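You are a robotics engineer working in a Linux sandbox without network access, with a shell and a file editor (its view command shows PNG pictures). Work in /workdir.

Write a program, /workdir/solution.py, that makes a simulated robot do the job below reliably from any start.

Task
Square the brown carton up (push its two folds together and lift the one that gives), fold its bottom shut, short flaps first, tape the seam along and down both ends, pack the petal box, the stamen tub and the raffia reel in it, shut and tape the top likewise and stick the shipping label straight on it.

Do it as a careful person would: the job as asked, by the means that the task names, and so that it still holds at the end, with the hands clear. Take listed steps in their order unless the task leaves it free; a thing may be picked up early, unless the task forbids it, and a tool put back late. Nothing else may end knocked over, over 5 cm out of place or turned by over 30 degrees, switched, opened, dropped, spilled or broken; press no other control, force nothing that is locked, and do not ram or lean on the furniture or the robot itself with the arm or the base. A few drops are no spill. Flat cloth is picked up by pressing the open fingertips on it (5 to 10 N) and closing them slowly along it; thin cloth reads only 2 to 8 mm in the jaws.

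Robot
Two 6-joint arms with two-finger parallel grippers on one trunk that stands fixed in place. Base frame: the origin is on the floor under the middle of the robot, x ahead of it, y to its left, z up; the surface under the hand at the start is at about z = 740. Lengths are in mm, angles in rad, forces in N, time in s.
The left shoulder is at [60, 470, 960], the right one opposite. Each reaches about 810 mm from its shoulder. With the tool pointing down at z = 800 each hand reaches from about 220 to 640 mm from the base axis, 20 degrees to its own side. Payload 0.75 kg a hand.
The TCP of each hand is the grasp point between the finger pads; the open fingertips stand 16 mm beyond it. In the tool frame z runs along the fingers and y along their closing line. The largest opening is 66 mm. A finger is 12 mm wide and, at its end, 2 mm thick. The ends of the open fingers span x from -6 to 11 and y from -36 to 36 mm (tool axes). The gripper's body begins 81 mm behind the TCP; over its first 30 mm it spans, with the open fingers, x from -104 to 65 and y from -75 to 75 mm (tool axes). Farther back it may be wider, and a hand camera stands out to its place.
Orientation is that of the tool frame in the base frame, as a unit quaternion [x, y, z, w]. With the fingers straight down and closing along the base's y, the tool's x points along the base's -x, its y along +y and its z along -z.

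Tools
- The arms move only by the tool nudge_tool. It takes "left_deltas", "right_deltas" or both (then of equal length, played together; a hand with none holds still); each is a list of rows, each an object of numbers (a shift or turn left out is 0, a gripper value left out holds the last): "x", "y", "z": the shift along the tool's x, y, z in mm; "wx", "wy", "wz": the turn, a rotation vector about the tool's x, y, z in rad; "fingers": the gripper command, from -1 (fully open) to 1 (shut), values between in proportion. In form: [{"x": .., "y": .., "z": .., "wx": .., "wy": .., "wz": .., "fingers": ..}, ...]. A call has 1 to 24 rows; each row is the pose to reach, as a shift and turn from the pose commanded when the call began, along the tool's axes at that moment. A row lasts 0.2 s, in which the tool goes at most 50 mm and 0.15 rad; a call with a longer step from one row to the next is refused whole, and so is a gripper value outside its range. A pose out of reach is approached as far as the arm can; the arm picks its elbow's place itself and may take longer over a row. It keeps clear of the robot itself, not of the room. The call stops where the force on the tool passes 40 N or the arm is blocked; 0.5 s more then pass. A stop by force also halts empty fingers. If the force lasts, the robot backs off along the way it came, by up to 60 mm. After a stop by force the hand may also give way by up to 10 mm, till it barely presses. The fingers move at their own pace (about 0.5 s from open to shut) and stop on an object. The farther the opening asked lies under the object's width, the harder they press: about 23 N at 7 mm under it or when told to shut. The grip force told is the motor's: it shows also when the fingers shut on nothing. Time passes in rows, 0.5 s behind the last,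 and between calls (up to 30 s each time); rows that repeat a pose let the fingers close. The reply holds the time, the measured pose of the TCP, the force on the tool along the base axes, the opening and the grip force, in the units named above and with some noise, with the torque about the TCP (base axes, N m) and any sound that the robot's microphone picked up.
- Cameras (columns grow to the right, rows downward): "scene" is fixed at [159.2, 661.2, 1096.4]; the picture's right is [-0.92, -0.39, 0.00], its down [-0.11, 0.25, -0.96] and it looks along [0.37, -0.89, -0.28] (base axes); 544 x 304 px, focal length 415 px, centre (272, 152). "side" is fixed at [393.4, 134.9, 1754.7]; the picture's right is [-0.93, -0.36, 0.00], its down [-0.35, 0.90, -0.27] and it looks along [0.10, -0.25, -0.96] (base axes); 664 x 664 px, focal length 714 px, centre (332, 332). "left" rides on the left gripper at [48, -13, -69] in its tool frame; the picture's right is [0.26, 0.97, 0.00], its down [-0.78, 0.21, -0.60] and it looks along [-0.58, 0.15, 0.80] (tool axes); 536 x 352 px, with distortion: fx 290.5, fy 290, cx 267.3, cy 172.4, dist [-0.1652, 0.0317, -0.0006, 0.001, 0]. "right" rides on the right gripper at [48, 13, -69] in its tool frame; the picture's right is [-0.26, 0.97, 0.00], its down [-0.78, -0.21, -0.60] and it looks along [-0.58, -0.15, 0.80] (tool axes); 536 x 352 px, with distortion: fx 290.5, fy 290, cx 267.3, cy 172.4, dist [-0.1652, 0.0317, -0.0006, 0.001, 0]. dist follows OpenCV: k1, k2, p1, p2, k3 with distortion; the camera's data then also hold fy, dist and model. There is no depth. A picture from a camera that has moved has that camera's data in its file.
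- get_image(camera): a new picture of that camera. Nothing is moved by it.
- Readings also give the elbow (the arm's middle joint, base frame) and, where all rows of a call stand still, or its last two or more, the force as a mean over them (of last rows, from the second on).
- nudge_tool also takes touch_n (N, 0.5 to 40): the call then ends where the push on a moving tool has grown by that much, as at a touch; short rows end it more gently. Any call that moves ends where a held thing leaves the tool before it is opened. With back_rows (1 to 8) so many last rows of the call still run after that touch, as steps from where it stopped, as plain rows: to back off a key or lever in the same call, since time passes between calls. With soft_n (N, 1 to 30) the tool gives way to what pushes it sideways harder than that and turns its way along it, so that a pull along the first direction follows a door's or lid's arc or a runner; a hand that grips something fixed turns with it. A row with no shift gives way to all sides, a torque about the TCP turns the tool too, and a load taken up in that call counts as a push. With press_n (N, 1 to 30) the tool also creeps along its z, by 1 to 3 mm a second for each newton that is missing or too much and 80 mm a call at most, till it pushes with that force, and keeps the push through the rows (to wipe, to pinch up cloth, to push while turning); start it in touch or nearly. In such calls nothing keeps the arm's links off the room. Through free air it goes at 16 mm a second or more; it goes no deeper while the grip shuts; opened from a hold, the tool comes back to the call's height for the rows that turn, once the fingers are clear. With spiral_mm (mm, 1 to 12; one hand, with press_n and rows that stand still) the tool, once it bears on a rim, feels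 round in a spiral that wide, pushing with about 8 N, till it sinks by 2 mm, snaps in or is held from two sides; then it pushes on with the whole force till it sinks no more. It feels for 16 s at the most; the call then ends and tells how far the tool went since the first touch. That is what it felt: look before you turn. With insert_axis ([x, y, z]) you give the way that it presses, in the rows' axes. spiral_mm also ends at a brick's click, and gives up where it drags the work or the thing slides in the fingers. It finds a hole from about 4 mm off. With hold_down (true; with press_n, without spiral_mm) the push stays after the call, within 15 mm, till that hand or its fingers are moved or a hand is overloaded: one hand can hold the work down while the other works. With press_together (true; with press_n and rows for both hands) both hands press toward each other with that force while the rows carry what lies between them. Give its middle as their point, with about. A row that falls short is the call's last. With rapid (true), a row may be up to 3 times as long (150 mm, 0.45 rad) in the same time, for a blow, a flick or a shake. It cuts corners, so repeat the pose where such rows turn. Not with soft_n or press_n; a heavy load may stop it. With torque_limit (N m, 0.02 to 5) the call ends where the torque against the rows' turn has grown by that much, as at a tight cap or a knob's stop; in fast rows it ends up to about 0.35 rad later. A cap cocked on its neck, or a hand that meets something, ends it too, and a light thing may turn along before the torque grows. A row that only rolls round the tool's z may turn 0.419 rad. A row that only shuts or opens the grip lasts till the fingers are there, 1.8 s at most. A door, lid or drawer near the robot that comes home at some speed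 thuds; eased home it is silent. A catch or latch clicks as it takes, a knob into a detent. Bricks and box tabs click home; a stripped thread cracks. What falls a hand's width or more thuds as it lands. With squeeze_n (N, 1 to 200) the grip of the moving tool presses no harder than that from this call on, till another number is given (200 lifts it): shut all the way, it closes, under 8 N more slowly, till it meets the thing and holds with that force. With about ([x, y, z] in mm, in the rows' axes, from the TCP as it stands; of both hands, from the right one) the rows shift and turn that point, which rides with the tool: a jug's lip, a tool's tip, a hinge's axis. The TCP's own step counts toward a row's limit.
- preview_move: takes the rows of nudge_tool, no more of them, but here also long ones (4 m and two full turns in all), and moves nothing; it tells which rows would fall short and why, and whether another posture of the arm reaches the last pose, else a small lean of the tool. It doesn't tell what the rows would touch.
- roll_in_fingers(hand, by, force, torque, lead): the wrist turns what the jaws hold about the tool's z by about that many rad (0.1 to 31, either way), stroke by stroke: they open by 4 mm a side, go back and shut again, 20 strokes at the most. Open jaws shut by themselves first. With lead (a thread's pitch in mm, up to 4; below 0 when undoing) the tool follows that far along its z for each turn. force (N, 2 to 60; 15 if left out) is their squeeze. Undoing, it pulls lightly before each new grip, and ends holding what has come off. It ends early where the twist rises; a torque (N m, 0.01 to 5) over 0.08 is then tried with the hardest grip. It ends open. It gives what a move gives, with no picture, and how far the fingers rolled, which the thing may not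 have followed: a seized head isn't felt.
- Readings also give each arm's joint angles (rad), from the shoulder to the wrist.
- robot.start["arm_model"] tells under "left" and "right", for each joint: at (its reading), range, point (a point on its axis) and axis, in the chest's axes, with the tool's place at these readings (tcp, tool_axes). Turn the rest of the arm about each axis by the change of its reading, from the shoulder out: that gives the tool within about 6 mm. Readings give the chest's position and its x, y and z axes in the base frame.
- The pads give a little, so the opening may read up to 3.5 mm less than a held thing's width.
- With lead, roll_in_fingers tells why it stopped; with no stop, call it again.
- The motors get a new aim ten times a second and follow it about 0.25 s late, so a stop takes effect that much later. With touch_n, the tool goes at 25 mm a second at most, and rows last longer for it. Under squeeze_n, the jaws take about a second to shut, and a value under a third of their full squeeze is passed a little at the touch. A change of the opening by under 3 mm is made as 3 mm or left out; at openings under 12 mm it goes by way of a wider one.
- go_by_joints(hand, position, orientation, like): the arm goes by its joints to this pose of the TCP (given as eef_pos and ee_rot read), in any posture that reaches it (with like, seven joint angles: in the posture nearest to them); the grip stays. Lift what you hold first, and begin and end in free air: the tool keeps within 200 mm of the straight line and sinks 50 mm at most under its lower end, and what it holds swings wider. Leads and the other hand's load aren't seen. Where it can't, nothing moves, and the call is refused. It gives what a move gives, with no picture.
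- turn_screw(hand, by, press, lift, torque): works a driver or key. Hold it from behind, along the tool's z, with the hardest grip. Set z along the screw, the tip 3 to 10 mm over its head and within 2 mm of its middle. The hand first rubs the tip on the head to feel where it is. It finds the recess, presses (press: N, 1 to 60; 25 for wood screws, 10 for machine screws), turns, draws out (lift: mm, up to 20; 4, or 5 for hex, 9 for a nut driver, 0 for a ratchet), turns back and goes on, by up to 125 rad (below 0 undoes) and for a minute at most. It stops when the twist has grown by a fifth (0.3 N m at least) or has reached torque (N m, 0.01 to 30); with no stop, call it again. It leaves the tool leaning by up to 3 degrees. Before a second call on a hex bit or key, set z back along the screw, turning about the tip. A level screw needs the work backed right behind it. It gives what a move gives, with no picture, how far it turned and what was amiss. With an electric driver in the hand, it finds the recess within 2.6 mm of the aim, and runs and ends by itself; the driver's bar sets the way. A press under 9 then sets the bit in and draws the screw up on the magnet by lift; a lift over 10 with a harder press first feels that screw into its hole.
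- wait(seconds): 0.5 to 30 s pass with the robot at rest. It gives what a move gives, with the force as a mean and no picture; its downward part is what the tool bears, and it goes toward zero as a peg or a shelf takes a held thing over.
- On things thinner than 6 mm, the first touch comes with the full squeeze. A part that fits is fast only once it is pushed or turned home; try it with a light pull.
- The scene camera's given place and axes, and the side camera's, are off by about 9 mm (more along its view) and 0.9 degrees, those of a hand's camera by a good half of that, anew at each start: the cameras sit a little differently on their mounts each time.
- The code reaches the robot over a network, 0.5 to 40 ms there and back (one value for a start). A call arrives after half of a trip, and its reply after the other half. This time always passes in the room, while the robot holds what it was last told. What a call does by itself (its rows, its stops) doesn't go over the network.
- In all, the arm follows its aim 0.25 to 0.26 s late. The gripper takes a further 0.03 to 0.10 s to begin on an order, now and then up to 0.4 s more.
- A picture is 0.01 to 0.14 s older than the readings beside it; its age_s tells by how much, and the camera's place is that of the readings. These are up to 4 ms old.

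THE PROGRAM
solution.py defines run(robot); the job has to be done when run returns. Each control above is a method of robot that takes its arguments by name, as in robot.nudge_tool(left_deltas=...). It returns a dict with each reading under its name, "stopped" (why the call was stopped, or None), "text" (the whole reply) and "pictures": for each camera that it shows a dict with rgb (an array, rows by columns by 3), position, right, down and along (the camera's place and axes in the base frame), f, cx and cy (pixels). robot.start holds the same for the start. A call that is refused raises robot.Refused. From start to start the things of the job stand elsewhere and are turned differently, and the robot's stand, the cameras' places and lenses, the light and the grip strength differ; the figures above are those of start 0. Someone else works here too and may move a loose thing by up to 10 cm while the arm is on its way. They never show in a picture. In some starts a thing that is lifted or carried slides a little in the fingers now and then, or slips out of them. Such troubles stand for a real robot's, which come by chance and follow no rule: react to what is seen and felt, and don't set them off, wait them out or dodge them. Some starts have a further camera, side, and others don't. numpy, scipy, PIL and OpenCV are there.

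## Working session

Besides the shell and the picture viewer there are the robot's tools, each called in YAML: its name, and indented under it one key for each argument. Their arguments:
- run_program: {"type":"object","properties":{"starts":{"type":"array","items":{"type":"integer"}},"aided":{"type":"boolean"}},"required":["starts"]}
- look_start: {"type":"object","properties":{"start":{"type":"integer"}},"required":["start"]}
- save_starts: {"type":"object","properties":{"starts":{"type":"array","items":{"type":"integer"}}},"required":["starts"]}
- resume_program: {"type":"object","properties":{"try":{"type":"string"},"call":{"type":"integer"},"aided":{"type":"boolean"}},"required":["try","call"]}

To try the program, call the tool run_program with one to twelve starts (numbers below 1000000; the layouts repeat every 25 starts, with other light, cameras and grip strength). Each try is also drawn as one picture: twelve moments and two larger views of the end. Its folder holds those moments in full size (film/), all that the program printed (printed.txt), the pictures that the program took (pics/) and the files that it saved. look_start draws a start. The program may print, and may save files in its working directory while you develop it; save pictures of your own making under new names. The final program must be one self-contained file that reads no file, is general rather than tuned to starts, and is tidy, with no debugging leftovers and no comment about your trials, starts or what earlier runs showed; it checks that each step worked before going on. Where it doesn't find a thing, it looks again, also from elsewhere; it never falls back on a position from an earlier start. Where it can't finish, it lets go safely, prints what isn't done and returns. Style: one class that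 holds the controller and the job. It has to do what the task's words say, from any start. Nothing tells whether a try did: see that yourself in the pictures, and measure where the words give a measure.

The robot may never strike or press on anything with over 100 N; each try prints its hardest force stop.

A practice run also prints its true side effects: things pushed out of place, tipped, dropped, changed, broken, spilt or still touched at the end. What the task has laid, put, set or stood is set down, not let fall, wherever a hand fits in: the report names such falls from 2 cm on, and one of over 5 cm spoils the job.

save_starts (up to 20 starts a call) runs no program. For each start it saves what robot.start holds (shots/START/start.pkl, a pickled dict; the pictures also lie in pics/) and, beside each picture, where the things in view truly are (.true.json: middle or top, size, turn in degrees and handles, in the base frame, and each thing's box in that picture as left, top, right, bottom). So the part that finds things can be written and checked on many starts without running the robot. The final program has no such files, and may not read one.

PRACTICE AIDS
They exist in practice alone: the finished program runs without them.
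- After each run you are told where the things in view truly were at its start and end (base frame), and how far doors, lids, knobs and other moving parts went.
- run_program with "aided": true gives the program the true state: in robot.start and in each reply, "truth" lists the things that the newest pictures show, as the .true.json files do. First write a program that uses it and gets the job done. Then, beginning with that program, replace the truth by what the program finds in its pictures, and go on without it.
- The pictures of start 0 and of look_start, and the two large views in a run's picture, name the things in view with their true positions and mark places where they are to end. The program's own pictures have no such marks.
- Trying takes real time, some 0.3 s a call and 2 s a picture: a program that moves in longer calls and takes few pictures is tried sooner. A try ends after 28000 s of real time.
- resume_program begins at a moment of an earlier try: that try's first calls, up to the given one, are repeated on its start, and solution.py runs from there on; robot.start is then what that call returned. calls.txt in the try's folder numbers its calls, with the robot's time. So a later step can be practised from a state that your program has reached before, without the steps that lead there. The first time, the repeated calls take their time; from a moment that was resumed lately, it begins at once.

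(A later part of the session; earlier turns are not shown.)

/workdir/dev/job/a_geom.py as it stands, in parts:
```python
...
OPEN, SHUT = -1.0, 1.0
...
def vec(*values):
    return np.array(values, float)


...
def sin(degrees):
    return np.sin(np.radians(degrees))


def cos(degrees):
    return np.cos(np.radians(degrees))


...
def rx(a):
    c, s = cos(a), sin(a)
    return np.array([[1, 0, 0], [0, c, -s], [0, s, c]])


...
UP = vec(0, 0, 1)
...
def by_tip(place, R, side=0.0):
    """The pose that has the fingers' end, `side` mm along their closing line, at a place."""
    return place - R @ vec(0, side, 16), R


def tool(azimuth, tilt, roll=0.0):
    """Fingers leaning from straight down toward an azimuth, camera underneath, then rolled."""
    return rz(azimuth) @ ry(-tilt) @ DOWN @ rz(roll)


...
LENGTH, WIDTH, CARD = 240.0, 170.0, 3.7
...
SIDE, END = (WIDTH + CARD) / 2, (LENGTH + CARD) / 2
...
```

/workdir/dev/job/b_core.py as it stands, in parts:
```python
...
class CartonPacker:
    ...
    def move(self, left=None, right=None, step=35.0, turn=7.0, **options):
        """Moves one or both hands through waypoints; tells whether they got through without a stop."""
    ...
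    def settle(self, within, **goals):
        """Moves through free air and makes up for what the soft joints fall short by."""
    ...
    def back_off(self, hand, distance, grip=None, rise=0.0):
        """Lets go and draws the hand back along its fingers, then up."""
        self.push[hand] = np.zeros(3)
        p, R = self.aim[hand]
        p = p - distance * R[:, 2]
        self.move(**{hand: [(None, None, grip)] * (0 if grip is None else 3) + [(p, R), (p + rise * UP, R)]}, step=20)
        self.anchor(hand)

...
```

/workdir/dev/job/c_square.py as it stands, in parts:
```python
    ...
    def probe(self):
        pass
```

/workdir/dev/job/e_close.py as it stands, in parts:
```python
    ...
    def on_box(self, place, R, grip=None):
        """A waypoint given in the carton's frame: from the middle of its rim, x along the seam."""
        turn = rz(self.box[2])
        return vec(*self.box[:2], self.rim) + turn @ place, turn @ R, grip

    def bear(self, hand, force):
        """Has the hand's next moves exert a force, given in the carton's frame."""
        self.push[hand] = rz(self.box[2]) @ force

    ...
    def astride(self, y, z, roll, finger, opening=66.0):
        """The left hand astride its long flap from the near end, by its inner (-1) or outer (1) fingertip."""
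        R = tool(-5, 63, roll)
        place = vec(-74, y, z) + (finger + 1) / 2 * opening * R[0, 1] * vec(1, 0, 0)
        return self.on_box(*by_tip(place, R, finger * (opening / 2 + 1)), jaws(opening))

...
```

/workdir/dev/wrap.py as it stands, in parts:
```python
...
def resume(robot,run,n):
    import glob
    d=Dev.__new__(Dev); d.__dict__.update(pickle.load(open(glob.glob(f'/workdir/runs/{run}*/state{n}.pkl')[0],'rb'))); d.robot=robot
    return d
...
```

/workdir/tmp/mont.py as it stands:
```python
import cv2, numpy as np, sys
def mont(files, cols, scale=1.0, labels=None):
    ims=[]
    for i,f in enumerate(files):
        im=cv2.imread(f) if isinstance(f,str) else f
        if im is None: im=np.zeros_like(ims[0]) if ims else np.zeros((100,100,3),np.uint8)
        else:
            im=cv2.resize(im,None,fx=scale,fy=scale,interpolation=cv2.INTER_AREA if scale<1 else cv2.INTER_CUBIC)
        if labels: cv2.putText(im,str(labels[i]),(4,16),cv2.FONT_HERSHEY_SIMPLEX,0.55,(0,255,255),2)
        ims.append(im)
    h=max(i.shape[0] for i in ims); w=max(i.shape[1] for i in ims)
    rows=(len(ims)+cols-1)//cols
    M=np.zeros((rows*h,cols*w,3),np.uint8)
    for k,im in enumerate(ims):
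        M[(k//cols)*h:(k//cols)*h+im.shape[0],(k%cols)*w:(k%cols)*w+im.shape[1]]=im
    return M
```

```bash
cd /workdir; cat dev/job/c_square.py dev/job/d_stand.py
```

```text
    # ------------------------------------------------------------ squaring the carton up

    def fold_pose(self, hand, place, yaw, lean, across):
        """Shut fingers with the back of one finger's end at a place, leaning toward the carton and along its fold."""
        push, ahead = MIRROR[hand] * rz(yaw)[:, 1], rz(yaw)[:, 0]
        z = unit(push * np.tan(np.radians(lean)) + ahead * np.tan(np.radians(across)) - UP)
        R = frame(z, np.cross(rz(yaw)[:, 1], z))
        return *by_tip(place + UP * 6 * abs(R[2, 0]) - 2 * push, R), SHUT

    def square(self):
        """Pushes the two folds together and lifts them, well past square, as the creases spring back."""
        x, y, yaw, _ = self.lying
        left = rz(yaw)[:, 1]
        fold = vec(x, y, TABLE) + left * LENGTH / 2
        across = next(a for a in range(0, 50, 5) if all(
            self.solve('left', *self.fold_pose('left', fold + UP * z - 15 * left, yaw, 30, a)[:2], USUAL, 0.1) is not None for z in (0, 190)))

        def hands(front, end, back=0.0, rise=0.0):
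            """The poses that hold the folds while the long wall stands at `front` degrees and the short one at `end`."""
            opened = min((front + end - 2) / 70, 1.0)
            ramps = 30 + 8 * opened, 24 + 11 * opened
            heights = LENGTH * sin(front) + 2.7 - 6 * min(front / 20, 1), WIDTH * sin(end) + 3 - 7 * opened
            runs = 0, LENGTH * cos(front) + WIDTH * cos(end)
            return {hand: self.fold_pose(hand, fold - left * run - MIRROR[hand] * left * (CARD * sin(angle) + back) + UP * (height + rise),
                                         yaw, ramp, across * (hand == 'left'))
                    for hand, ramp, height, run, angle in zip(HANDS, ramps, heights, runs, (front, end))}

        def squeeze(force):
            self.push = {hand: MIRROR[hand] * left * force for hand in HANDS}

        for hand, pose in hands(0, 2, 12, 170).items():
            self.travel(hand, *pose[:2])
        self.move(**hands(0, 2, 12, 40))
        for rise in (0, -1, 1, 0):
            self.move(**hands(0, 2, 10, 8), step=10)
            self.settle(0.8, **hands(0, 2, 3, rise))
            force, spans = 0.0, []
            for end in (2, 2, 2, 2, 4, 6, 8, 11, 14, 18, 22):
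                felt = (self.force('left') - self.force('right')) @ left / 2
                force = np.clip(force + min(0.7 * (26 - 1.4 * max(end - 11, 0) - felt), 10), 0, 35)
                squeeze(force)
                self.move(**hands(0, end, 0, rise), step=5)
                spans.append(np.linalg.norm(np.subtract(*[p + 16 * R[:, 2] for p, R in map(self.pose, HANDS)])))
            log(np.array(spans))
            if spans[-1] < spans[3] - 3:
                break
            self.move(**hands(0, 4), step=8)
            squeeze(0)
            self.move(**hands(0, 2, 10, 2), step=8)
            self.anchor(*HANDS)
        else:
            raise RuntimeError('the carton does not open')
        for front, end, force in ((4, 24, 8), (12, 28, 5), (22, 34, 3), (30, 40, 2), (37, 48, 2), (43, 57, 2), (49, 63, 2), (54, 70, 2), (62, 80, 3)):
            squeeze(force)
            self.move(**hands(front, end), step=12)
        squeeze(0)
        for front, end in ((50, 68), (40, 58), (30, 50), (15, 61), (4, 70)):
            self.move(**hands(front, end), step=15)
        self.move(**hands(1, 74, 25), step=10)
        self.move(**hands(1, 74, 50, 130))
        self.anchor(*HANDS)

    def probe(self):
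        pass

    # ------------------------------------------------------------ standing the tube on its top flaps

    def find_tube(self):
        """Measures the squared tube as it lies."""
        x, y, yaw, _ = self.lying
        middle, _ = lying_pose(x, y, yaw, 70)
        views = [self.look_from('left', vec(280, middle[1] / 2 + 190, 1130), middle),
                 self.look_from('right', vec(270, middle[1] - 80, 1200), middle)]

        self.lying = self.measure(views, 'card', lying_solids, (x, y, yaw, 70), (30, 30, 10, 15))

    def ways_up(self):
        """Ways to take the tube by its upper bottom flap and swing it, bottom up, to where `self.box` is."""
        x, y, yaw, corner = self.lying
        start = vec(x, y, TABLE + CARD) + rz(yaw) @ vec(-HINGE[0], -WIDTH * cos(corner), WIDTH * sin(corner) + CARD / 2)
        end = self.on_box(self.hinge('right'), DOWN)[0]
        for first, slant, early in itertools.product((15, 25, 35), (20, 10, 30, 0, -8, -15, -22), (0, 0.25)):
            in_flap = frame([cos(slant), sin(slant), 0], [sin(slant), -cos(slant), 0])

            def held(moved, rise, turned, pitch):
                turn = rz(yaw + turned * (self.box[2] - 90 - yaw)) @ ry(pitch)
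                return start + moved * (end - start) + rise * UP + turn @ vec(-50, 0, 0), turn @ in_flap

            p, R = held(0, 0, 0, 0)[0], held(0, 0, 0, first)[1]
            before = p - 68 * held(0, 0, 0, 0.6 * first)[1][:, 2]
            yield [(before + 120 * UP, R), (before, R, OPEN), (p, R), (p + 2.4 * first * UP, R)] + [
                held(*station) for station in ((0.1 + early, 110, early / 2, 42), (0.3 + early, 110, 0.2 + early, 58),
                                               (0.7 + early, 80, 0.6 + early, 75), (1, 45, 1, 91), (1, 30, 1, 91))]

    def stand_up(self):
        """Stands the tube bottom up; the right hand keeps hold of its flap."""
        self.rim = TABLE + FLAP + 2 * HINGE[0]
        self.box = vec(405, np.clip(self.lying[1], -190, -150), TURNED, 74, 0, 0, 0, 0)
        way, posture = self.easiest('right', self.ways_up())
        self.travel('left', PARK['left'], DOWN)
        self.travel('right', *way[0], posture)
        self.settle(2, right=way[1])
        self.move(right=way[2], step=12)
        (p, R), rise = way[2], way[3][0] - way[2][0]
        slack = 50 * np.tan(np.arcsin(-R[2, 2]))
        self.set_grip('right', jaws(CARD + slack + 4))
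        self.move(right=[(p + share * rise, R, jaws(CARD + (1 - share) * slack)) for share in (0.15, 0.4)], step=5)
        self.set_grip('right', SHUT)
        self.probe()
        self.move(right=way[3:], step=18, turn=5)
        self.anchor('right')
        self.probe()
        self.lower('right', 40)
        self.probe()

    def lower(self, hand, most, stride=4.0):
        """Lowers a hand till what it holds rests on something; tells whether it does."""
        p, R = self.aim[hand]
        lags = []
        for depth in np.arange(stride, most + stride, stride):
            self.move(**{hand: (p - depth * UP, R)})
            lags.append(self.pose(hand)[0][2] - self.aim[hand][0][2])
            if lags[-1] > min(lags) + 3.5:
                break
        log('  lags', np.array(lags))
        self.move(**{hand: (self.aim[hand][0] + (lags[-1] - min(lags) - 1) * UP, R)})
        self.anchor(hand)
        return lags[-1] > min(lags) + 3.5

    def box_solids(self, box):
        """The standing carton; `box` holds its place, turn and corner, and the flaps to the right, far, left and near."""
        below = np.full(4, 0.0 if self.rim > TABLE + FLAP + HINGE[0] else 90.0)
        return vec(*box[:2], self.rim - HINGE[0]) + carton_plates(box[3], np.r_[box[4:], below]) @ rz(box[2]).T

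    def find_box(self, *hands):
        """Measures the standing carton and its upper flaps."""
        middle = vec(*self.box[:2], self.rim - 30)
        views = [self.look_from(hand, middle + place, middle) for hand in hands for place in BOX_VIEWS[hand]]
        self.box = self.measure(views, 'card', self.box_solids, self.box, (25, 25, 8, 10, 12, 12, 12, 12))

    def note_pinch(self, hand):
        """Works out from the measured carton where a hand holds its long flap."""
        p, R = self.aim[hand]
        origin, turn, _ = self.on_box(self.hinge(hand), rx(-MIRROR[hand] * self.box[LONG_FLAP[hand]]))
        self.pinch[hand] = (p - origin) @ turn, turn.T @ R
        log('  pinch', self.pinch[hand][0], np.degrees(rotvec(self.pinch[hand][1] @ DOWN.T)))

    def carry_box(self, hand, x, y, yaw):
        """Carries the carton by the long flap that a hand holds."""
        start, way = self.box[:3].copy(), []
        for share in np.linspace(0, 1, 7):
            self.box[:3] = start + share * (vec(x, y, yaw) - start)
            p, R, _ = self.flap_pinch(hand, self.box[LONG_FLAP[hand]])
            way.append((p + 22 * UP, R))
        self.move(**{hand: way}, step=15, turn=5)
        self.anchor(hand)
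        self.lower(hand, 30)
```

```bash
cd /workdir; cat dev/job/e_close.py; cat dev/wrap.py dev/b.sh dev/f4.py dev/v.py dev/mock.py
```

```text
    # ------------------------------------------------------------ folding an end shut

    def on_box(self, place, R, grip=None):
        """A waypoint given in the carton's frame: from the middle of its rim, x along the seam."""
        turn = rz(self.box[2])
        return vec(*self.box[:2], self.rim) + turn @ place, turn @ R, grip

    def bear(self, hand, force):
        """Has the hand's next moves exert a force, given in the carton's frame."""
        self.push[hand] = rz(self.box[2]) @ force

    def hinge(self, hand):
        """The middle of the hinge of the long flap on a hand's side."""
        return -MIRROR[hand] * vec(WIDTH * cos(self.box[3]), WIDTH * sin(self.box[3]) + CARD, 0) / 2

    def square_frame(self, hand):
        """Sets the carton's frame to where it will be once it has come square behind the wall that a hand holds."""
        before = self.hinge(hand)
        self.box[3] = 90
        self.box[:2] += (rz(self.box[2]) @ (before - self.hinge(hand)))[:2]

    def flap_pinch(self, hand, angle, back=0.0, grip=None):
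        """The pose that holds the long flap on a hand's side while it is folded in by an angle."""
        turn, (place, R) = rx(-MIRROR[hand] * angle), self.pinch[hand]
        return self.on_box(self.hinge(hand) + turn @ (place - back * R[:, 2]), turn @ R, grip)

    def take_flap(self, hand, along, height, R):
        """Pinches the long flap on a hand's side."""
        self.pinch[hand] = vec(along, 0, height), R
        angle = self.box[LONG_FLAP[hand]]
        p, R, _ = self.flap_pinch(hand, angle, 65)
        self.travel(hand, p + (self.rim + 190 - p[2]) * UP, R)
        self.settle(2, **{hand: (p, R, jaws(44))})
        self.move(**{hand: self.flap_pinch(hand, angle)}, step=12)
        self.set_grip(hand, SHUT)

    def splay(self, left, right):
        """Bends the long flaps, which both hands hold, so far out that they come to rest at these angles."""
        for angles in ((left / 0.58 - 10, right / 0.58 - 10), (left, right)):
            self.move(**{hand: self.flap_pinch(hand, angle) for hand, angle in zip(HANDS, angles)}, step=10, turn=5)
        self.box[[LONG_FLAP['left'], LONG_FLAP['right']]] = left, right

    def on_short_flap(self, end, angle, across, R, gap=3.0):
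        """Shut fingers on the far (1) or near (-1) short flap; they follow its arc and then go straight down.

        Returns the waypoint and the force that it takes.
        """
        inward, radius = vec(-end * cos(angle), 0, -sin(angle)), min(68, 58 / max(sin(angle), 0.1))
        place = vec(end * (END - radius * sin(angle)), across, radius * cos(angle) - CARD) - (gap + CARD / 2) * inward
        return self.on_box(*by_tip(place, R), SHUT), (1 + max(angle, 0) / 25) * inward

    def press_short_flap(self, hand, end, last, stance):
        """Folds a short flap in with a fingertip; `stance(angle)` tells where across it and with what axes.

        The other hand holds its long flap aside till the short one is past, and then against it, which squares the carton.
        """
        start, other = self.box[SHORT_FLAP[end]], OTHER[hand]

        def guide(angle):
            self.box[LONG_FLAP[other]] = np.interp(angle, (20, 40), (-5, 3))
            return {other: self.flap_pinch(other, self.box[LONG_FLAP[other]])}

        self.move(**guide(start), step=6)
        (p, R, _), _ = self.on_short_flap(end, start, *stance(start), 30)
        self.travel(hand, p + (self.rim + 170 - p[2]) * UP, R)
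        self.settle(2, **{hand: (p, R, SHUT)})
        for angle in np.linspace(last, start + 8, int((last - start) / 15) + 1)[::-1]:
            waypoint, force = self.on_short_flap(end, angle, *stance(angle))
            self.bear(hand, force)
            self.move(**{hand: waypoint}, **guide(angle), step=8)
            self.probe()

    def crease(self, end, across, R):
        """The left hand folds a short flap well in, so that it stays half down."""
        self.press_short_flap('left', end, 102, lambda angle: (across, R))
        self.push['left'] = np.zeros(3)
        way = [self.on_short_flap(end, angle, across, R, gap)[0] for angle, gap in ((75, 3), (50, 3), (35, 15))]
        p, R, _ = way[-1]
        self.move(left=way + [(p - 70 * R[:, 2] + 70 * UP, R)], step=20)
        self.anchor('left')
        self.box[SHORT_FLAP[end]] = 48

    def hold_far_flap(self):
        """The right hand draws the far short flap over and keeps it down."""
        def stance(angle):
            share = np.clip((angle - 10) / 50, 0, 1)
            return 18 * share - 30, tool(90, 30 - 25 * share)

        self.press_short_flap('right', 1, 96, stance)

    def astride(self, y, z, roll, finger, opening=66.0):
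        """The left hand astride its long flap from the near end, by its inner (-1) or outer (1) fingertip."""
        R = tool(-5, 63, roll)
        place = vec(-74, y, z) + (finger + 1) / 2 * opening * R[0, 1] * vec(1, 0, 0)
        return self.on_box(*by_tip(place, R, finger * (opening / 2 + 1)), jaws(opening))

    def fold_left_flap(self):
        """The left hand's inner finger keeps the near flap down till the outer one has leaned the long flap over it."""
        self.set_grip('left', OPEN)
        for station, force in (((40, 56, 0, -1), (0, 0)), ((36, 25, 0, -1), (0, 3)), ((33, 1, 0, -1), (0, 5)), ((32, -2, 35, -1), (2, 5)),
                               ((26, -2, 62, -1), (4, 6)), ((42, 44, 45, 1), (5, 5)), ((31, 26, 20, 1), (4, 6)),
                               ((30, 10, -4, 1), (1, 9)), ((30, 6, -12, 1), (0, 12))):
            self.bear('left', -vec(0, *force))
            self.move(left=self.astride(*station), step=8, turn=5)
            self.probe()
        self.bear('left', -16 * UP)
        self.move(left=[self.astride(30, 6, -12, 1, opening) for opening in (55, 44, 33, 22, 11, 0, 0)])
        self.probe()
        self.back_off('right', 0, None, 150)

    def fold_right_flap(self):
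        R = tool(90, 40)

        def at(angle, gap=3.0):
            return self.on_box(*by_tip(vec(30, -SIDE, 0) + rx(-angle) @ vec(0, -CARD / 2 - gap, 62 - angle / 15), R), SHUT)

        start = self.box[LONG_FLAP['right']]
        p, axes, _ = at(start, 25)
        self.move(right=(p + (self.rim + 150 - p[2]) * UP, axes))
        self.settle(2, right=at(start, 25))
        for angle, force in ((15, 2), (40, 3), (65, 6), (82, 9), (90, 13)):
            self.bear('right', force * vec(0, cos(angle), -sin(angle)))
            self.move(right=at(angle), step=8)
            self.probe()

    def span_seam(self):
        """The left hand opens across the seam and holds both long flaps down."""
        self.bear('left', -10 * UP)
        self.move(left=[self.astride(33, 6, -12, 1, opening) for opening in (11, 22, 33, 44, 55, 66, 66)])
        self.probe()
        self.bear('left', -18 * UP)
        self.move(left=self.astride(34, 6, 0, 1), turn=4)
        self.back_off('right', 0, None, 150)

    def prepare_bottom(self):
        """Creases the short flap at the blunt corner, which keeps the tube square from then on."""
        self.find_box('left')
        self.note_pinch('right')
        self.square_frame('right')
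        self.crease(1, -66, tool(230, 58))
        self.box[3] = 80
        self.find_box('left')
        self.note_pinch('right')
        self.probe()
        self.carry_box('right', *self.work, SEAM)
        self.find_box('left')
        self.note_pinch('right')
        self.probe()

    def fold_shut(self):
        """Folds the short flaps and then the long ones; the left hand ends holding the seam down."""
        self.square_frame('right')
        self.crease(-1, -58, tool(-35, 48))
        self.find_box('left')
        self.probe()
        self.take_flap('left', -88, 62, tool(0, 62))
        self.box[LONG_FLAP['right']] = -3
        self.back_off('right', 70, jaws(30), 60)
        self.square_frame('left')
        self.hold_far_flap()
        self.fold_left_flap()
        self.fold_right_flap()
        self.span_seam()
        self.probe()


# ======================================================== dev wrapper (not in the final program)
import pickle, builtins, traceback, os, time
np.set_printoptions(precision=1, suppress=True, linewidth=170)
def log(*a):
    with open('out.txt','a') as f: builtins.print(*a,file=f)
def I(v): return ','.join(str(int(round(x))) for x in np.ravel(v))
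class Dev(CartonPacker):
    verbose=False
    def __init__(s,robot):
        s.n=0; s.truth={}; s.note(robot.start); CartonPacker.__init__(s,robot)
    def note(s,r):
        for t in r.get('truth',[]): s.truth[t['name']]=t; t['n']=s.n
    def save(s):
        d={k:v for k,v in s.__dict__.items() if k not in('robot','reading')}; d['reading']={k:v for k,v in s.reading.items() if k!='pictures'}
        pickle.dump(d,open(f'state{s.n}.pkl','wb'))
    def call(s,name,**kw):
        r=CartonPacker.call(s,name,**kw); s.n+=1; s.note(r)
        extra=[l for l in r['text'].split('\n') if l and not l.startswith(('left_','right_','chest','time_s','stops so far','taken')) and 'allow a turn' not in l]
        if extra: log('  TEXT',s.n,[l[:150] for l in extra])
        return r
    def show(s,hands=HANDS,more=''):
        o=f'[{s.n}]'
        for h in hands:
            p,R=s.pose(h); o+=f" {h[0]} p={I(p)} e={I(p-s.aim[h][0])} F={I(s.force(h))}"+(f" w={s.opening(h):.1f}" if s.reading[h+'_gripper_force']>1 and s.opening(h)>0.5 else '')
        log(o,more)
    def move(s,left=None,right=None,**kw):
        ok=CartonPacker.move(s,left,right,**kw); s.save()
        if s.verbose or not ok: s.show([h for h,w in zip(HANDS,(left,right)) if w is not None])
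        return ok
    def travel(s,*a,**k):
        CartonPacker.travel(s,*a,**k); s.save()
    def view(s,hand):
        v=CartonPacker.view(s,hand); v['n']=s.n; s.save()
        pickle.dump(dict(reading=s.reading,error=s.error,tone=s.table_tone,truth=s.truth),open(f'view{s.n}.pkl','wb'))
        return v
    def look(s,cam,name=None):
        pic=s.call('get_image',camera=cam)['pictures'][cam]; s.save()
        if name: cv2.imwrite(f'{name}.png',pic['rgb'][:,:,::-1])
    def angles(s):
        T={k[13:]:t for k,t in s.truth.items() if k.startswith('brown carton') and t.get('n',0)>=s.n-2}
        g=lambda n:(f"{T[n]['now']:.0f}" if n in T else '?')
        w=[T[k]['now'] if k!='back wall' else 180-T[k]['now'] for k in('left wall','right wall','back wall') if k in T]
        t=T.get('')
        return ' '.join(['w',I(w[:1]),'B',*[g(k+' bottom flap') for k in ('front','back','left','right')],'T',*[g(k+' top flap') for k in ('front','back','left','right')],f"({I(t['centre'])} {t['yaw']:.0f} {t['tilt']})" if t else ''])
def resume(robot,run,n):
    import glob
    d=Dev.__new__(Dev); d.__dict__.update(pickle.load(open(glob.glob(f'/workdir/runs/{run}*/state{n}.pkl')[0],'rb'))); d.robot=robot
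    return d
def run(robot):
    try: main(robot)
    except Exception as e: log('TRACE',repr(e),*[f'\n   {f.name}: {f.line[:110]}' for f in traceback.extract_tb(e.__traceback__)[1:] if f.name not in('move','rows','stations','call','travel')][-4:])
def _probe(s,name=None,cam='side'):
    s.look(cam if cam in s.cams else 'scene',name or f'p{s.n}'); s.show(HANDS,s.angles())
Dev.probe=_probe; Dev.cams=('scene','side')
#!/bin/bash
cd /workdir; cat dev/job/[a-y]_*.py dev/wrap.py "$@" > solution.py
def main(robot):
    d=resume(robot,'064_start9',199)
    d.fold_shut()
#!/usr/bin/env python3
"""v.py [run] pattern cols scale : montage of saved pictures of the last run"""
import sys,glob,os,re; sys.path.insert(0,'/workdir/tmp')
from mont import *
a=sys.argv[1:]
run=a.pop(0) if a[0].startswith('runs/') else sorted(glob.glob('/workdir/runs/*'),key=os.path.getmtime)[-1]
fs=[]
for pat in a[0].split(','):
    fs+=sorted(glob.glob(f'{run}/{pat}.png'),key=lambda f:[int(x) if x.isdigit() else x for x in re.split(r'(\d+)',f)])
g=float(a[3]) if len(a)>3 else 0.75
ims=[(255*(cv2.imread(f)/255.)**g).astype(np.uint8) for f in fs]
ims=[cv2.resize(i,None,fx=352/i.shape[0],fy=352/i.shape[0],interpolation=cv2.INTER_AREA) if i.shape[0]>400 and len(set(j.shape for j in ims))>1 else i for i in ims]
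cv2.imwrite('/workdir/tmp/a.png',mont(ims,int(a[1]),float(a[2]),[os.path.basename(f)[:-4] for f in fs]))
print(run,len(fs))

if os.path.exists(run+'/out.txt') and not os.environ.get('Q'): print(open(run+'/out.txt').read())
"""kinematic dry run of solution.py: mock.py run call"""
import sys,os,pickle,glob,runpy,traceback,numpy as np
G=runpy.run_path('/workdir/solution.py'); globals().update({k:G[k] for k in('forward','inverse','droop','HANDS','rotmat','Rotation','vec')})
class Mock:
    class Refused(Exception): pass
    def __init__(s,st):
        s.r=dict(st['reading']); s.start=s.r; s.cmd=dict(st['command'])
        s.q={h:np.delete(np.array(s.r[h+'_joint angles']),2) for h in HANDS}
    def reply(s):
        r=dict(s.r); r.update(stopped=None,text='',pictures={})
        for h in HANDS:
            q=inverse(h,*s.cmd[h],s.q[h])
            if q is not None: s.q[h]=q+droop(h,q,np.zeros(3))
            r[h+'_joint angles']=np.insert(s.q[h],2,0).tolist()
        return r
    def nudge_tool(s,**kw):
        for h in HANDS:
            p,R=s.cmd[h]
            for o in kw.get(h+'_deltas') or []:
                s.cmd[h]=(p+R@vec(*[o.get(k,0) for k in 'xyz']),R@rotmat([o.get(k,0) for k in('wx','wy','wz')]))
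                q=inverse(h,*s.cmd[h],s.q[h]); s.q[h]=s.q[h] if q is None else q
        return s.reply()
    def go_by_joints(s,hand,position,orientation,like=None):
        s.cmd[hand]=(vec(*position),Rotation.from_quat(orientation).as_matrix()); s.q[hand]=np.delete(vec(*like),2); return s.reply()
    def wait(s,seconds): return s.reply()
    def get_image(s,camera):
        p=dict(pickle.load(open('/workdir/shots/9/start.pkl','rb'))['pictures'][camera]); return dict(text='',stopped=None,pictures={camera:p})
st=pickle.load(open(glob.glob(f'/workdir/runs/{sys.argv[1]}*/state{sys.argv[2]}.pkl')[0],'rb'))
G['Dev'].fit=lambda s,v,c,sc,g,sp,r:(np.asarray(g,float),np.zeros(len(g)),999,0)
G['Dev'].measure=lambda s,v,c,m,g,sp,*a,**k:np.asarray(g,float)
os.makedirs('/tmp/mock',exist_ok=True); os.chdir('/tmp/mock'); open('out.txt','w').close()
G['run'](Mock(st)); o=open('out.txt').read()
print(o if os.environ.get('V') else o[o.index('TRACE'):] if 'TRACE' in o else 'mock ok')
```

```bash
cd /workdir; python3 dev/v.py runs/066_start9 'p2[5-9]*' 4 0.55 | tail -30; ls runs | tail -5
```

```text
[207] l p=297,-153,999 e=-2,-2,1 F=-8,13,-1 r p=389,-224,997 e=5,-5,-1 F=-3,-7,-4 w=2.6 w 86 B -0 -6 48 14 T ? 0 -0 0 (461,-67,877 160 90)
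[209] l p=310,-159,992 e=-4,-2,2 F=-7,11,0 r p=391,-218,996 e=4,-5,-1 F=-5,-8,-3 w=2.6 w 86 B -1 -1 48 29 T ? 0 -0 0 (462,-66,876 160 90)
[211] l p=321,-163,983 e=-6,-2,6 F=-9,10,3 r p=391,-217,995 e=4,-5,-2 F=-2,-7,-3 w=2.6 w 86 B -1 -1 48 42 T ? 0 -0 0 (462,-65,877 160 90)
[213] l p=329,-163,971 e=0,-1,12 F=-4,2,10 r p=390,-217,994 e=4,-4,-2 F=-3,-7,-5 w=2.9 w 86 B -1 -2 48 57 T 4 -0 -0 0 (463,-64,877 159 90)
[215] l p=334,-161,950 e=4,1,7 F=0,-4,8 r p=389,-214,995 e=2,-2,-2 F=-2,-4,-4 w=2.9 w 88 B -1 -1 48 82 T 3 -0 ? 0 (458,-61,877 159 90)
[217] l p=335,-161,930 e=4,2,3 F=1,-3,7 r p=389,-214,995 e=2,-1,-2 F=-2,-3,-2 w=2.6 w 88 B -1 -1 48 104 T 2 -0 ? 0 (457,-60,877 159 90)
  seen card [ 423.4 -137.3  -19.6   86.6    2.    50.1    1.9   49.5] [ 0.4  0.6  0.3  0.4  0.7 12.   0.6 11.4] 149 37
[226] l p=431,109,1126 e=0,0,3 F=-9,6,-6 r p=388,-212,995 e=1,0,-2 F=-2,-2,1 w=2.6 w 87 B -1 -1 48 54 T ? -0 -0 0 (456,-59,876 160 90)
[241] l p=375,-31,991 e=1,0,1 F=-2,6,1 w=2.6 r p=485,-174,981 e=-1,1,2 F=11,6,4 w 88 B 1 -6 54 53 T 1 0 -0 0 (455,-61,877 160 90)
[243] l p=375,-30,990 e=1,0,1 F=-2,6,1 w=2.6 r p=484,-173,976 e=-2,1,11 F=1,0,9 w 88 B 1 -6 60 53 T ? 1 -0 0 (454,-61,877 160 90)
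[245] l p=375,-30,990 e=1,0,1 F=-1,4,-1 w=2.6 r p=481,-171,956 e=-3,2,5 F=1,2,6 w 88 B 1 -6 77 53 T 1 1 -0 0 (454,-61,877 160 90)
[247] l p=375,-30,990 e=1,0,1 F=-1,4,0 w=2.6 r p=480,-171,943 e=-3,2,5 F=-1,2,7 w 88 B 1 -6 90 53 T 1 1 -0 ? (454,-61,877 160 90)
[250] l p=375,-38,987 e=2,2,-4 F=2,-8,-1 r p=480,-170,943 e=-3,3,4 F=0,1,6 w 88 B 1 -6 90 53 T 1 1 -0 ? (454,-62,876 160 90)
[252] l p=373,-42,958 e=2,2,-1 F=2,0,5 r p=480,-170,942 e=-3,3,4 F=0,0,6 w 88 B 1 -6 91 68 T 1 1 -0 0 (454,-62,876 160 90)
[254] l p=370,-45,935 e=-1,1,0 F=1,-1,6 r p=480,-170,942 e=-3,3,4 F=0,1,6 w 88 B 1 -6 91 97 T 1 1 -0 0 (454,-62,876 160 90)
[256] l p=373,-58,951 e=-3,-1,1 F=-4,10,5 w=66.1 r p=481,-171,942 e=-2,2,4 F=0,0,6 w 88 B 8 -6 92 96 T 1 1 -0 0 (455,-62,876 160 90)
[258] l p=373,-74,961 e=0,1,2 F=-2,11,5 r p=481,-173,941 e=-2,0,3 F=-1,-2,5 w 88 B 30 -6 92 94 T ? 2 -0 0 (455,-64,876 160 90)
[260] l p=364,-93,963 e=1,1,6 F=0,11,6 w=66.1 r p=482,-174,941 e=-1,-1,3 F=-2,-3,4 w 88 B 34 -6 92 87 T ? 2 -0 0 (448,-69,876 163 90)
[262] l p=362,-109,963 e=9,3,12 F=5,9,9 r p=482,-174,940 e=-1,-1,2 F=-2,-2,8 w 88 B 49 -6 92 85 T ? 3 -0 0 (448,-69,876 163 90)
[264] l p=351,-111,953 e=5,2,6 F=3,-1,9 r p=482,-174,940 e=-1,-1,2 F=0,-2,4 w 88 B 81 -6 93 89 T ? 3 -0 0 (448,-69,876 163 90)
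[266] l p=347,-110,949 e=2,1,2 F=3,-8,10 r p=482,-174,940 e=-1,-1,2 F=0,-1,5 w 88 B 90 -6 93 90 T ? 3 -0 0 (448,-69,876 163 90)
[268] l p=356,-79,943 e=0,2,2 F=1,-7,11 r p=482,-174,940 e=-1,0,2 F=-1,-1,5 w 88 B 90 -6 93 90 T ? 2 -0 0 (448,-68,876 163 90)
[274] l p=356,-78,944 e=1,3,4 F=1,-4,9 r p=428,-230,1002 e=1,1,2 F=-6,-5,-1 w 88 B 90 -4 90 90 T 7 -0 ? 0 (454,-45,876 168 90)
[276] l p=356,-78,944 e=1,4,3 F=1,-2,9 r p=435,-208,988 e=0,0,0 F=-6,-6,-1 w 88 B 90 -3 90 90 T 9 -0 ? 0 (455,-25,876 177 90)
[278] l p=356,-78,944 e=1,4,3 F=1,-3,8 r p=440,-195,966 e=-1,-1,-3 F=-6,-6,0 w 88 B 90 -3 90 90 T 10 -0 ? 0 (454,-11,875 -178 90)
[280] l p=356,-78,944 e=1,4,3 F=2,-2,9 r p=441,-192,944 e=-1,-3,-8 F=2,-2,4 w 88 B 90 -4 90 90 T 10 -0 ? 0 (453,-9,875 -177 90)
[282] l p=356,-78,944 e=1,4,3 F=0,-3,8 r p=440,-191,939 e=-3,-3,-6 F=1,-2,8 w 88 B 90 -5 90 90 T 11 -1 ? 0 (453,-8,875 -177 90)
[284] l p=347,-106,949 e=2,3,2 F=0,10,8 r p=440,-190,939 e=-3,-2,-6 F=0,-3,11 w 88 B 90 -5 90 90 T 11 -1 ? 0 (453,-8,875 -177 90)
[287] l p=348,-108,942 e=0,1,2 F=-3,3,16 r p=444,-186,1094 e=0,0,0 F=0,0,-4 w 88 B 90 -5 90 90 T 10 2 ? 0 (453,-9,875 -177 90)

062_start9
063_start9
064_start9
065_start9
066_start9
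```

View /workdir/tmp/a.png

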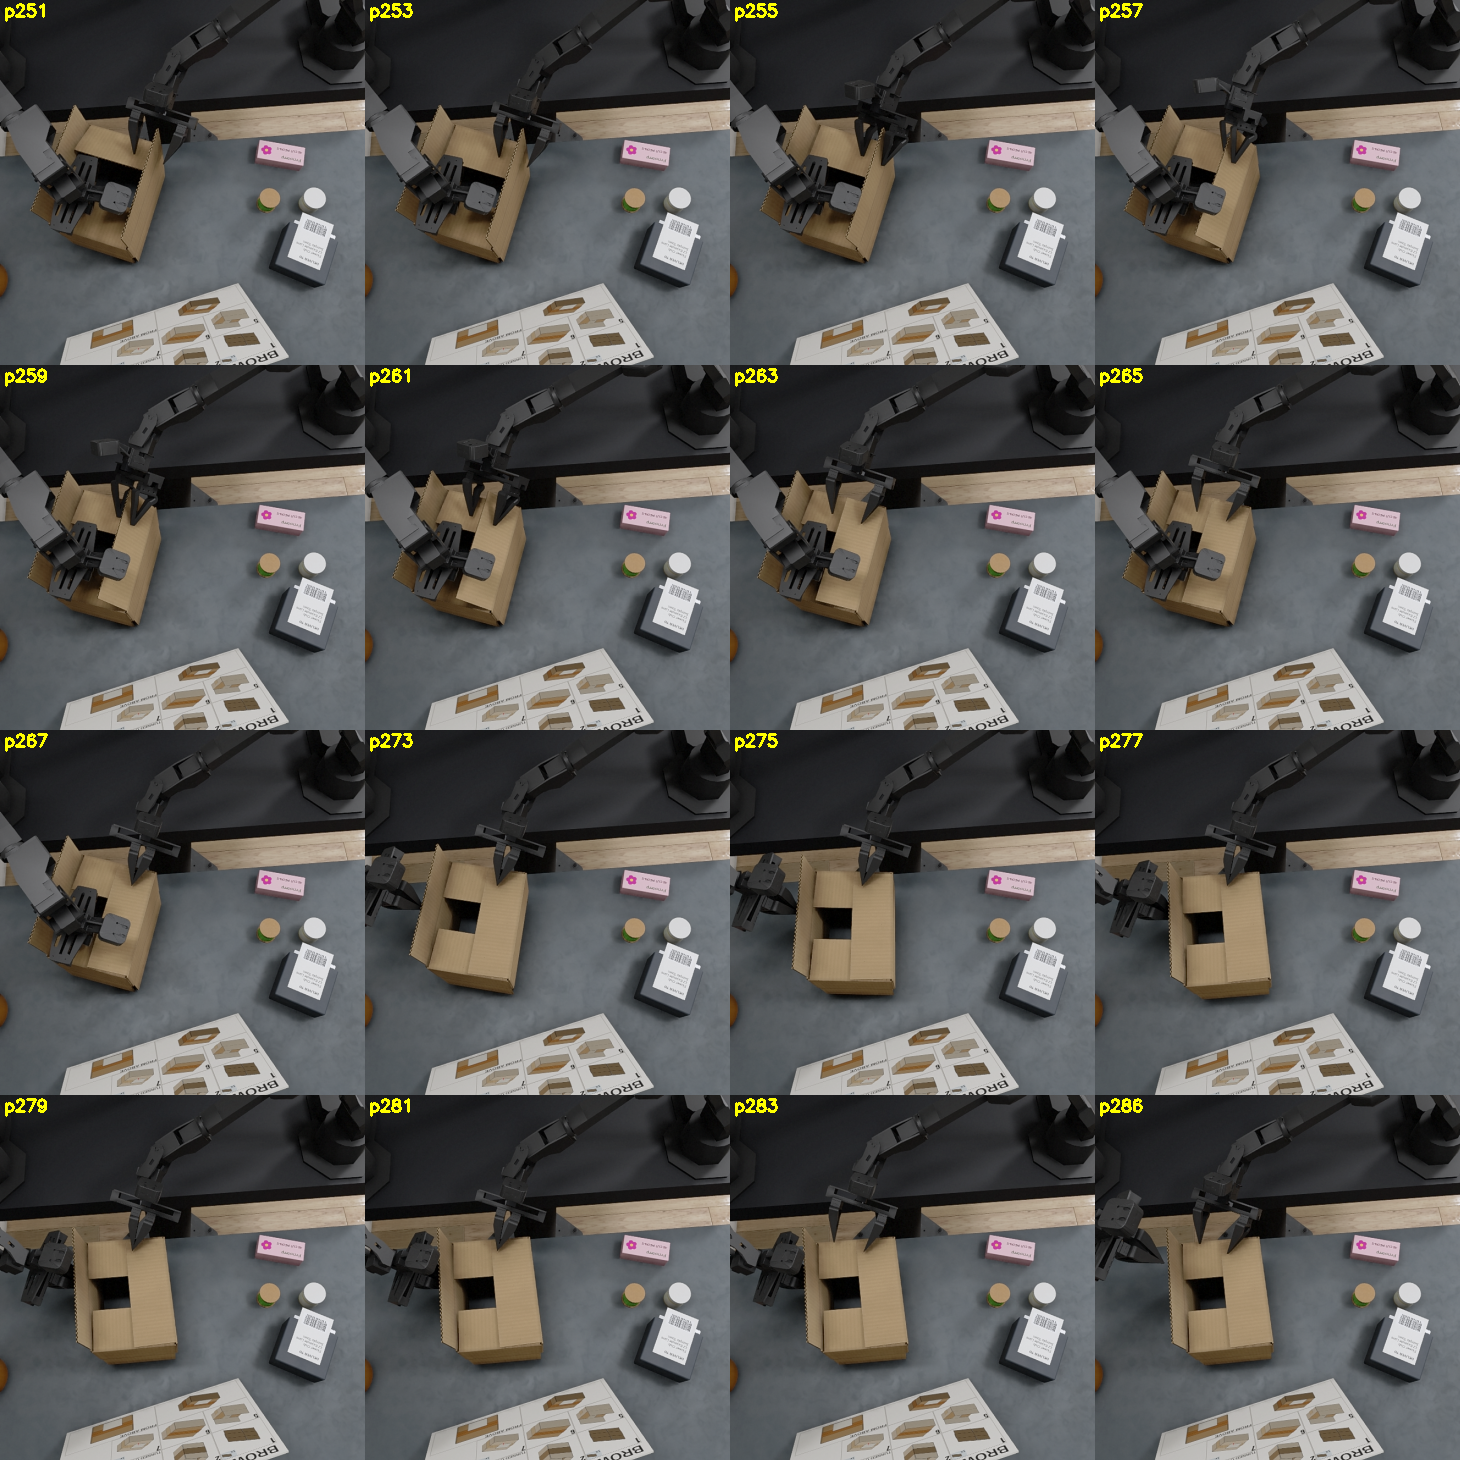

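```bash
cd /workdir; cat > dev/f4.py <<'E'
def main(robot):
    d=resume(robot,'066_start9',268)
    d.bear('left',-28*UP); d.move(left=d.astride(30,6,-12,1,0)); d.probe()
    d.back_off('right',0,None,150); d.probe()
    R = tool(90, 40)
    def at(angle, gap=3.0):
        return d.on_box(*by_tip(vec(-55, -SIDE, 0) + rx(-angle) @ vec(0, -CARD / 2 - gap, 66 - angle / 10), R), SHUT)
    p, axes, _ = at(-5, 25)
    d.move(right=(p + (d.rim + 150 - p[2]) * UP, axes))
    d.settle(2, right=at(-5, 25)); d.probe()
    for angle, force in ((-5,0),(3,1),(15, 2), (40, 3), (65, 6), (82, 9), (90, 13)):
        d.bear('right', force * vec(0, cos(angle), -sin(angle)))
        d.move(right=at(angle), step=8)
        d.probe()
E
dev/b.sh dev/f4.py; python3 dev/mock.py 066_start9 268
```

```text
mock ok
```

resume_program:
  try: "066_start9"
  call: 268
  aided: true

```text
start 9: the program ran to its end; ended at 276 s after 25 calls; force stops 0; side effects: carton back is still touched; carton back bottom is still touched; carton front bottom is still touched; picture: runs/067_start9/film.png
truly, at the start (base frame, mm): brown carton middle [433.0, -36.0, 742.0], turned -104.0 degrees; petal box middle [319.0, 286.0, 760.0], turned -106.0 degrees; brown carton inside top [390.0, -25.0, 828.0], turned -104.0 degrees; stamen tub middle [453.0, 343.0, 769.0], turned -90.0 degrees; raffia reel middle [442.0, 235.0, 765.0], turned -84.0 degrees; shipping label middle [560.0, 308.0, 815.0], turned -118.0 degrees; brown carton left bottom flap middle [354.0, 19.0, 749.0], turned to 0.0 degrees (shut 90.0, open 0.0); brown carton front bottom flap middle [342.0, -14.0, 742.0], turned to 0.0 degrees (shut 90.0, open 0.0); brown carton left wall middle [441.0, -2.0, 749.0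], turned to 2.0 degrees (shut 90.0, open 0.0); brown carton back bottom flap middle [302.0, -179.0, 752.0], turned to 0.0 degrees (shut 90.0, open 0.0); brown carton back wall middle [393.0, -201.0, 752.0], turned to 178.0 degrees (shut 90.0, open 0.0); brown carton left top flap middle [529.0, -23.0, 749.0], turned to 0.0 degrees (shut 90.0, open 0.0); brown carton front top flap middle [524.0, -58.0, 742.0], turned to 0.0 degrees (shut 90.0, open 0.0); brown carton back top flap middle [484.0, -223.0, 752.0], turned to 0.0 degrees (shut 90.0, open 0.0); label feeder middle [583.0, 296.0, 777.0], turned -118.0 degrees; carton leaflet middle [776.0, -47.0, 873.0], turned -77.0 degrees
truly, at the end (base frame, mm): brown carton middle [464.0, 1.0, 872.0], turned 174.0 degrees; petal box middle [319.0, 286.0, 760.0], turned -106.0 degrees; brown carton inside top [455.0, -84.0, 919.0], turned 174.0 degrees; stamen tub middle [453.0, 343.0, 769.0], turned -90.0 degrees; raffia reel middle [442.0, 235.0, 765.0], turned -84.0 degrees; shipping label middle [560.0, 308.0, 815.0], turned -118.0 degrees; brown carton right bottom flap middle [374.0, -77.0, 921.0], turned to 90.0 degrees (shut 90.0, open 0.0); brown carton right wall middle [331.0, -72.0, 874.0], turned to 87.7 degrees (shut 90.0, open 0.0); brown carton back bottom flap middle [440.0, -167.0, 970.0], turned to 2.2 degrees (shut 90.0, open 0.0); brown carton back wall middle [440.0, -171.0, 876.0], turned to 92.3 degrees (shut 90.0, open 0.0); brown carton front bottom flap middle [460.0, -41.0, 924.0], turned to 90.3 degrees (shut 90.0, open 0.0); brown carton right top flap middle [330.0, -74.0, 784.0], turned to -0.4 degrees (shut 90.0, open 0.0); brown carton left bottom flap middle [530.0, -90.0, 921.0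], turned to 90.0 degrees (shut 90.0, open 0.0); brown carton back top flap middle [439.0, -175.0, 783.0], turned to -2.6 degrees (shut 90.0, open 0.0); brown carton front top flap middle [463.0, -14.0, 781.0], turned to 17.6 degrees (shut 90.0, open 0.0); brown carton left wall middle [573.0, -98.0, 874.0], turned to 87.7 degrees (shut 90.0, open 0.0)
truly, parts that move: brown carton left bottom flap turns from 90 (shut) to 0 (open) degrees: 0 at the start, 0 to 93.2 on the way, 90 at the end; brown carton front bottom flap turns from 90 (shut) to 0 (open) degrees: 0 at the start, -1.3 to 90.3 on the way, 90.3 at the end; brown carton left wall turns from 90 (shut) to 0 (open) degrees: 2 at the start, 2 to 87.9 on the way, 87.7 at the end; brown carton back bottom flap turns from 90 (shut) to 0 (open) degrees: 0 at the start, -6.8 to 12.3 on the way, 2.2 at the end; brown carton back wall turns from 90 (shut) to 0 (open) degrees: 178 at the start, 92.1 to 178 on the way, 92.3 at the end; brown carton left top flap turns from 90 (shut) to 0 (open) degrees: 0 at the start, -0.3 to 0 on the way, -0.3 at the end; brown carton front top flap turns from 90 (shut) to 0 (open) degrees: 0 at the start, -0.4 to 17.6 on the way, 17.6 at the end; brown carton back top flap turns from 90 (shut) to 0 (open) degrees: 0 at the start, -2.6 to 3 on the way, -2.6 at the end
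```

```bash
cd /workdir; python3 dev/v.py 'p*' 5 0.5 | tail -30
```

```text
/workdir/runs/067_start9 10
[270] l p=356,-78,944 e=1,3,3 F=0,-8,18 r p=482,-174,940 e=-1,0,2 F=0,-1,4 w 88 B 90 -6 93 90 T ? 2 -0 0 (448,-68,876 163 90)
[272] l p=356,-77,944 e=1,4,3 F=0,-6,19 r p=481,-170,1096 e=0,0,0 F=-11,-8,-8 w 88 B 90 -6 90 90 T -0 2 -0 0 (448,-68,876 163 90)
[279] l p=356,-77,944 e=1,4,3 F=0,-3,19 r p=330,-243,999 e=-3,0,-5 F=1,-1,2 w 88 B 90 -6 90 90 T -0 2 ? 0 (449,-67,876 163 90)
[281] l p=356,-77,944 e=1,4,3 F=-1,-1,19 r p=337,-223,1000 e=-4,-1,-6 F=-6,-8,-1 w 88 B 90 -1 90 90 T 0 1 ? 0 (449,-67,876 163 90)
[283] l p=357,-76,943 e=2,5,3 F=0,-3,17 r p=339,-213,1000 e=-4,0,-5 F=-5,-5,-1 w 88 B 90 -1 90 90 T 6 -1 ? 0 (452,-57,876 163 90)
[285] l p=357,-76,943 e=2,5,2 F=1,-2,14 r p=343,-200,997 e=-4,1,-6 F=-5,-6,0 w 88 B 90 -1 90 90 T 14 -2 ? 0 (455,-45,874 163 89)
[287] l p=357,-76,943 e=2,5,2 F=0,-2,18 r p=352,-180,985 e=-4,-2,-5 F=-7,-11,1 w 88 B 90 12 90 90 T 17 -2 ? 0 (458,-37,872 163 88)
[289] l p=360,-73,944 e=5,8,3 F=-2,7,20 r p=362,-171,962 e=1,-8,-7 F=-4,-20,6 w 88 B 90 12 90 90 T 16 -2 ? 2 (460,-8,872 173 86)
[291] l p=364,-70,940 e=9,11,-1 F=0,9,20 r p=363,-171,940 e=0,-12,-13 F=-2,-19,10 w 88 B 90 2 90 90 T 18 -2 ? 0 (463,0,872 174 89)
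[293] l p=365,-68,940 e=10,13,-1 F=-2,11,20 r p=364,-170,939 e=1,-11,-5 F=-5,-22,24 w 88 B 90 2 90 90 T 18 -3 ? -0 (464,1,872 174 89)
```

View /workdir/tmp/a.png

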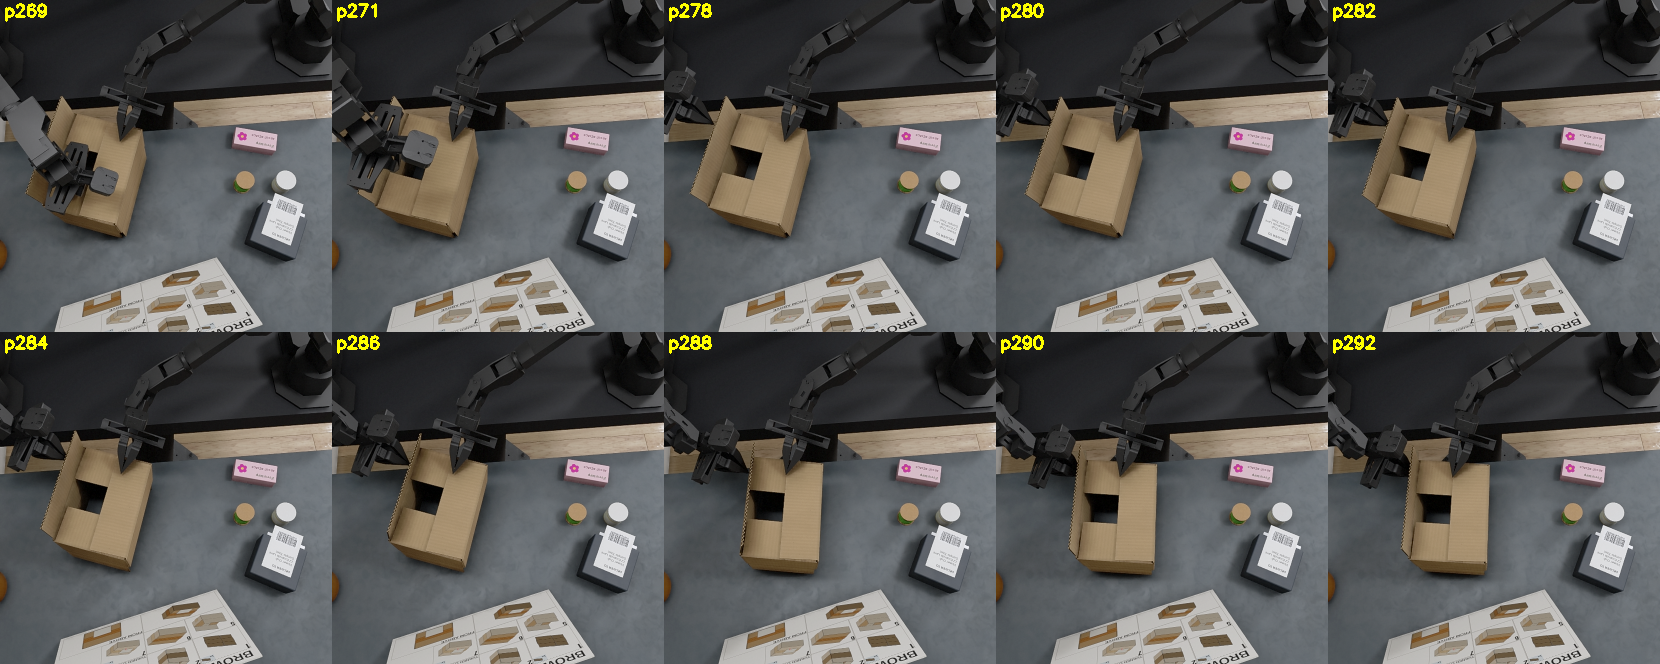

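```bash
cd /workdir; cat > dev/f4.py <<'E'
def main(robot):
    d=resume(robot,'066_start9',268)
    d.box[:3]=(422.6-2.2,-151-2.8,-17)
    d.bear('left',-16*UP); d.move(left=[d.astride(28,6,-5,-1,o) for o in (0,11,22,33,44,55,66,66)]); d.probe()
    d.move(left=d.astride(31,6,22,-1),turn=5); d.probe()
    d.back_off('right',0,None,150); d.probe()
    R = tool(90, 40)
    def at(angle, gap=3.0):
        return d.on_box(*by_tip(vec(-60, -SIDE, 0) + rx(-angle) @ vec(0, -CARD / 2 - gap, 68 - angle / 10), R), SHUT)
    p, axes, _ = at(-5, 25)
    d.move(right=(p + (d.rim + 150 - p[2]) * UP, axes))
    d.settle(2, right=at(-5, 25))
    for angle, force in ((-5,0),(3,1),(15, 2), (40, 3), (65, 6), (82, 9), (90, 13)):
        d.bear('right', force * vec(0, cos(angle), -sin(angle)))
        d.move(right=at(angle), step=8)
        d.probe()
E
dev/b.sh dev/f4.py; python3 dev/mock.py 066_start9 268; cat dev/e29.py
```

```text
mock ok
def run(robot):
    d=resume(robot,'046_start9',261)
    def L(n): d.look('scene',f'a{n}'); d.look('side',f'c{n}'); gunpose(d)
    p,R=d.aim['right']; d.push['right']=A([0,2,4.])
    for k,v in enumerate(([0,25,0],[0,35,25],[0,35,55],[0,35,85],[0,35,125],[0,35,170])):
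        d.move(right=(p+v,R),step=6); L(k)
```

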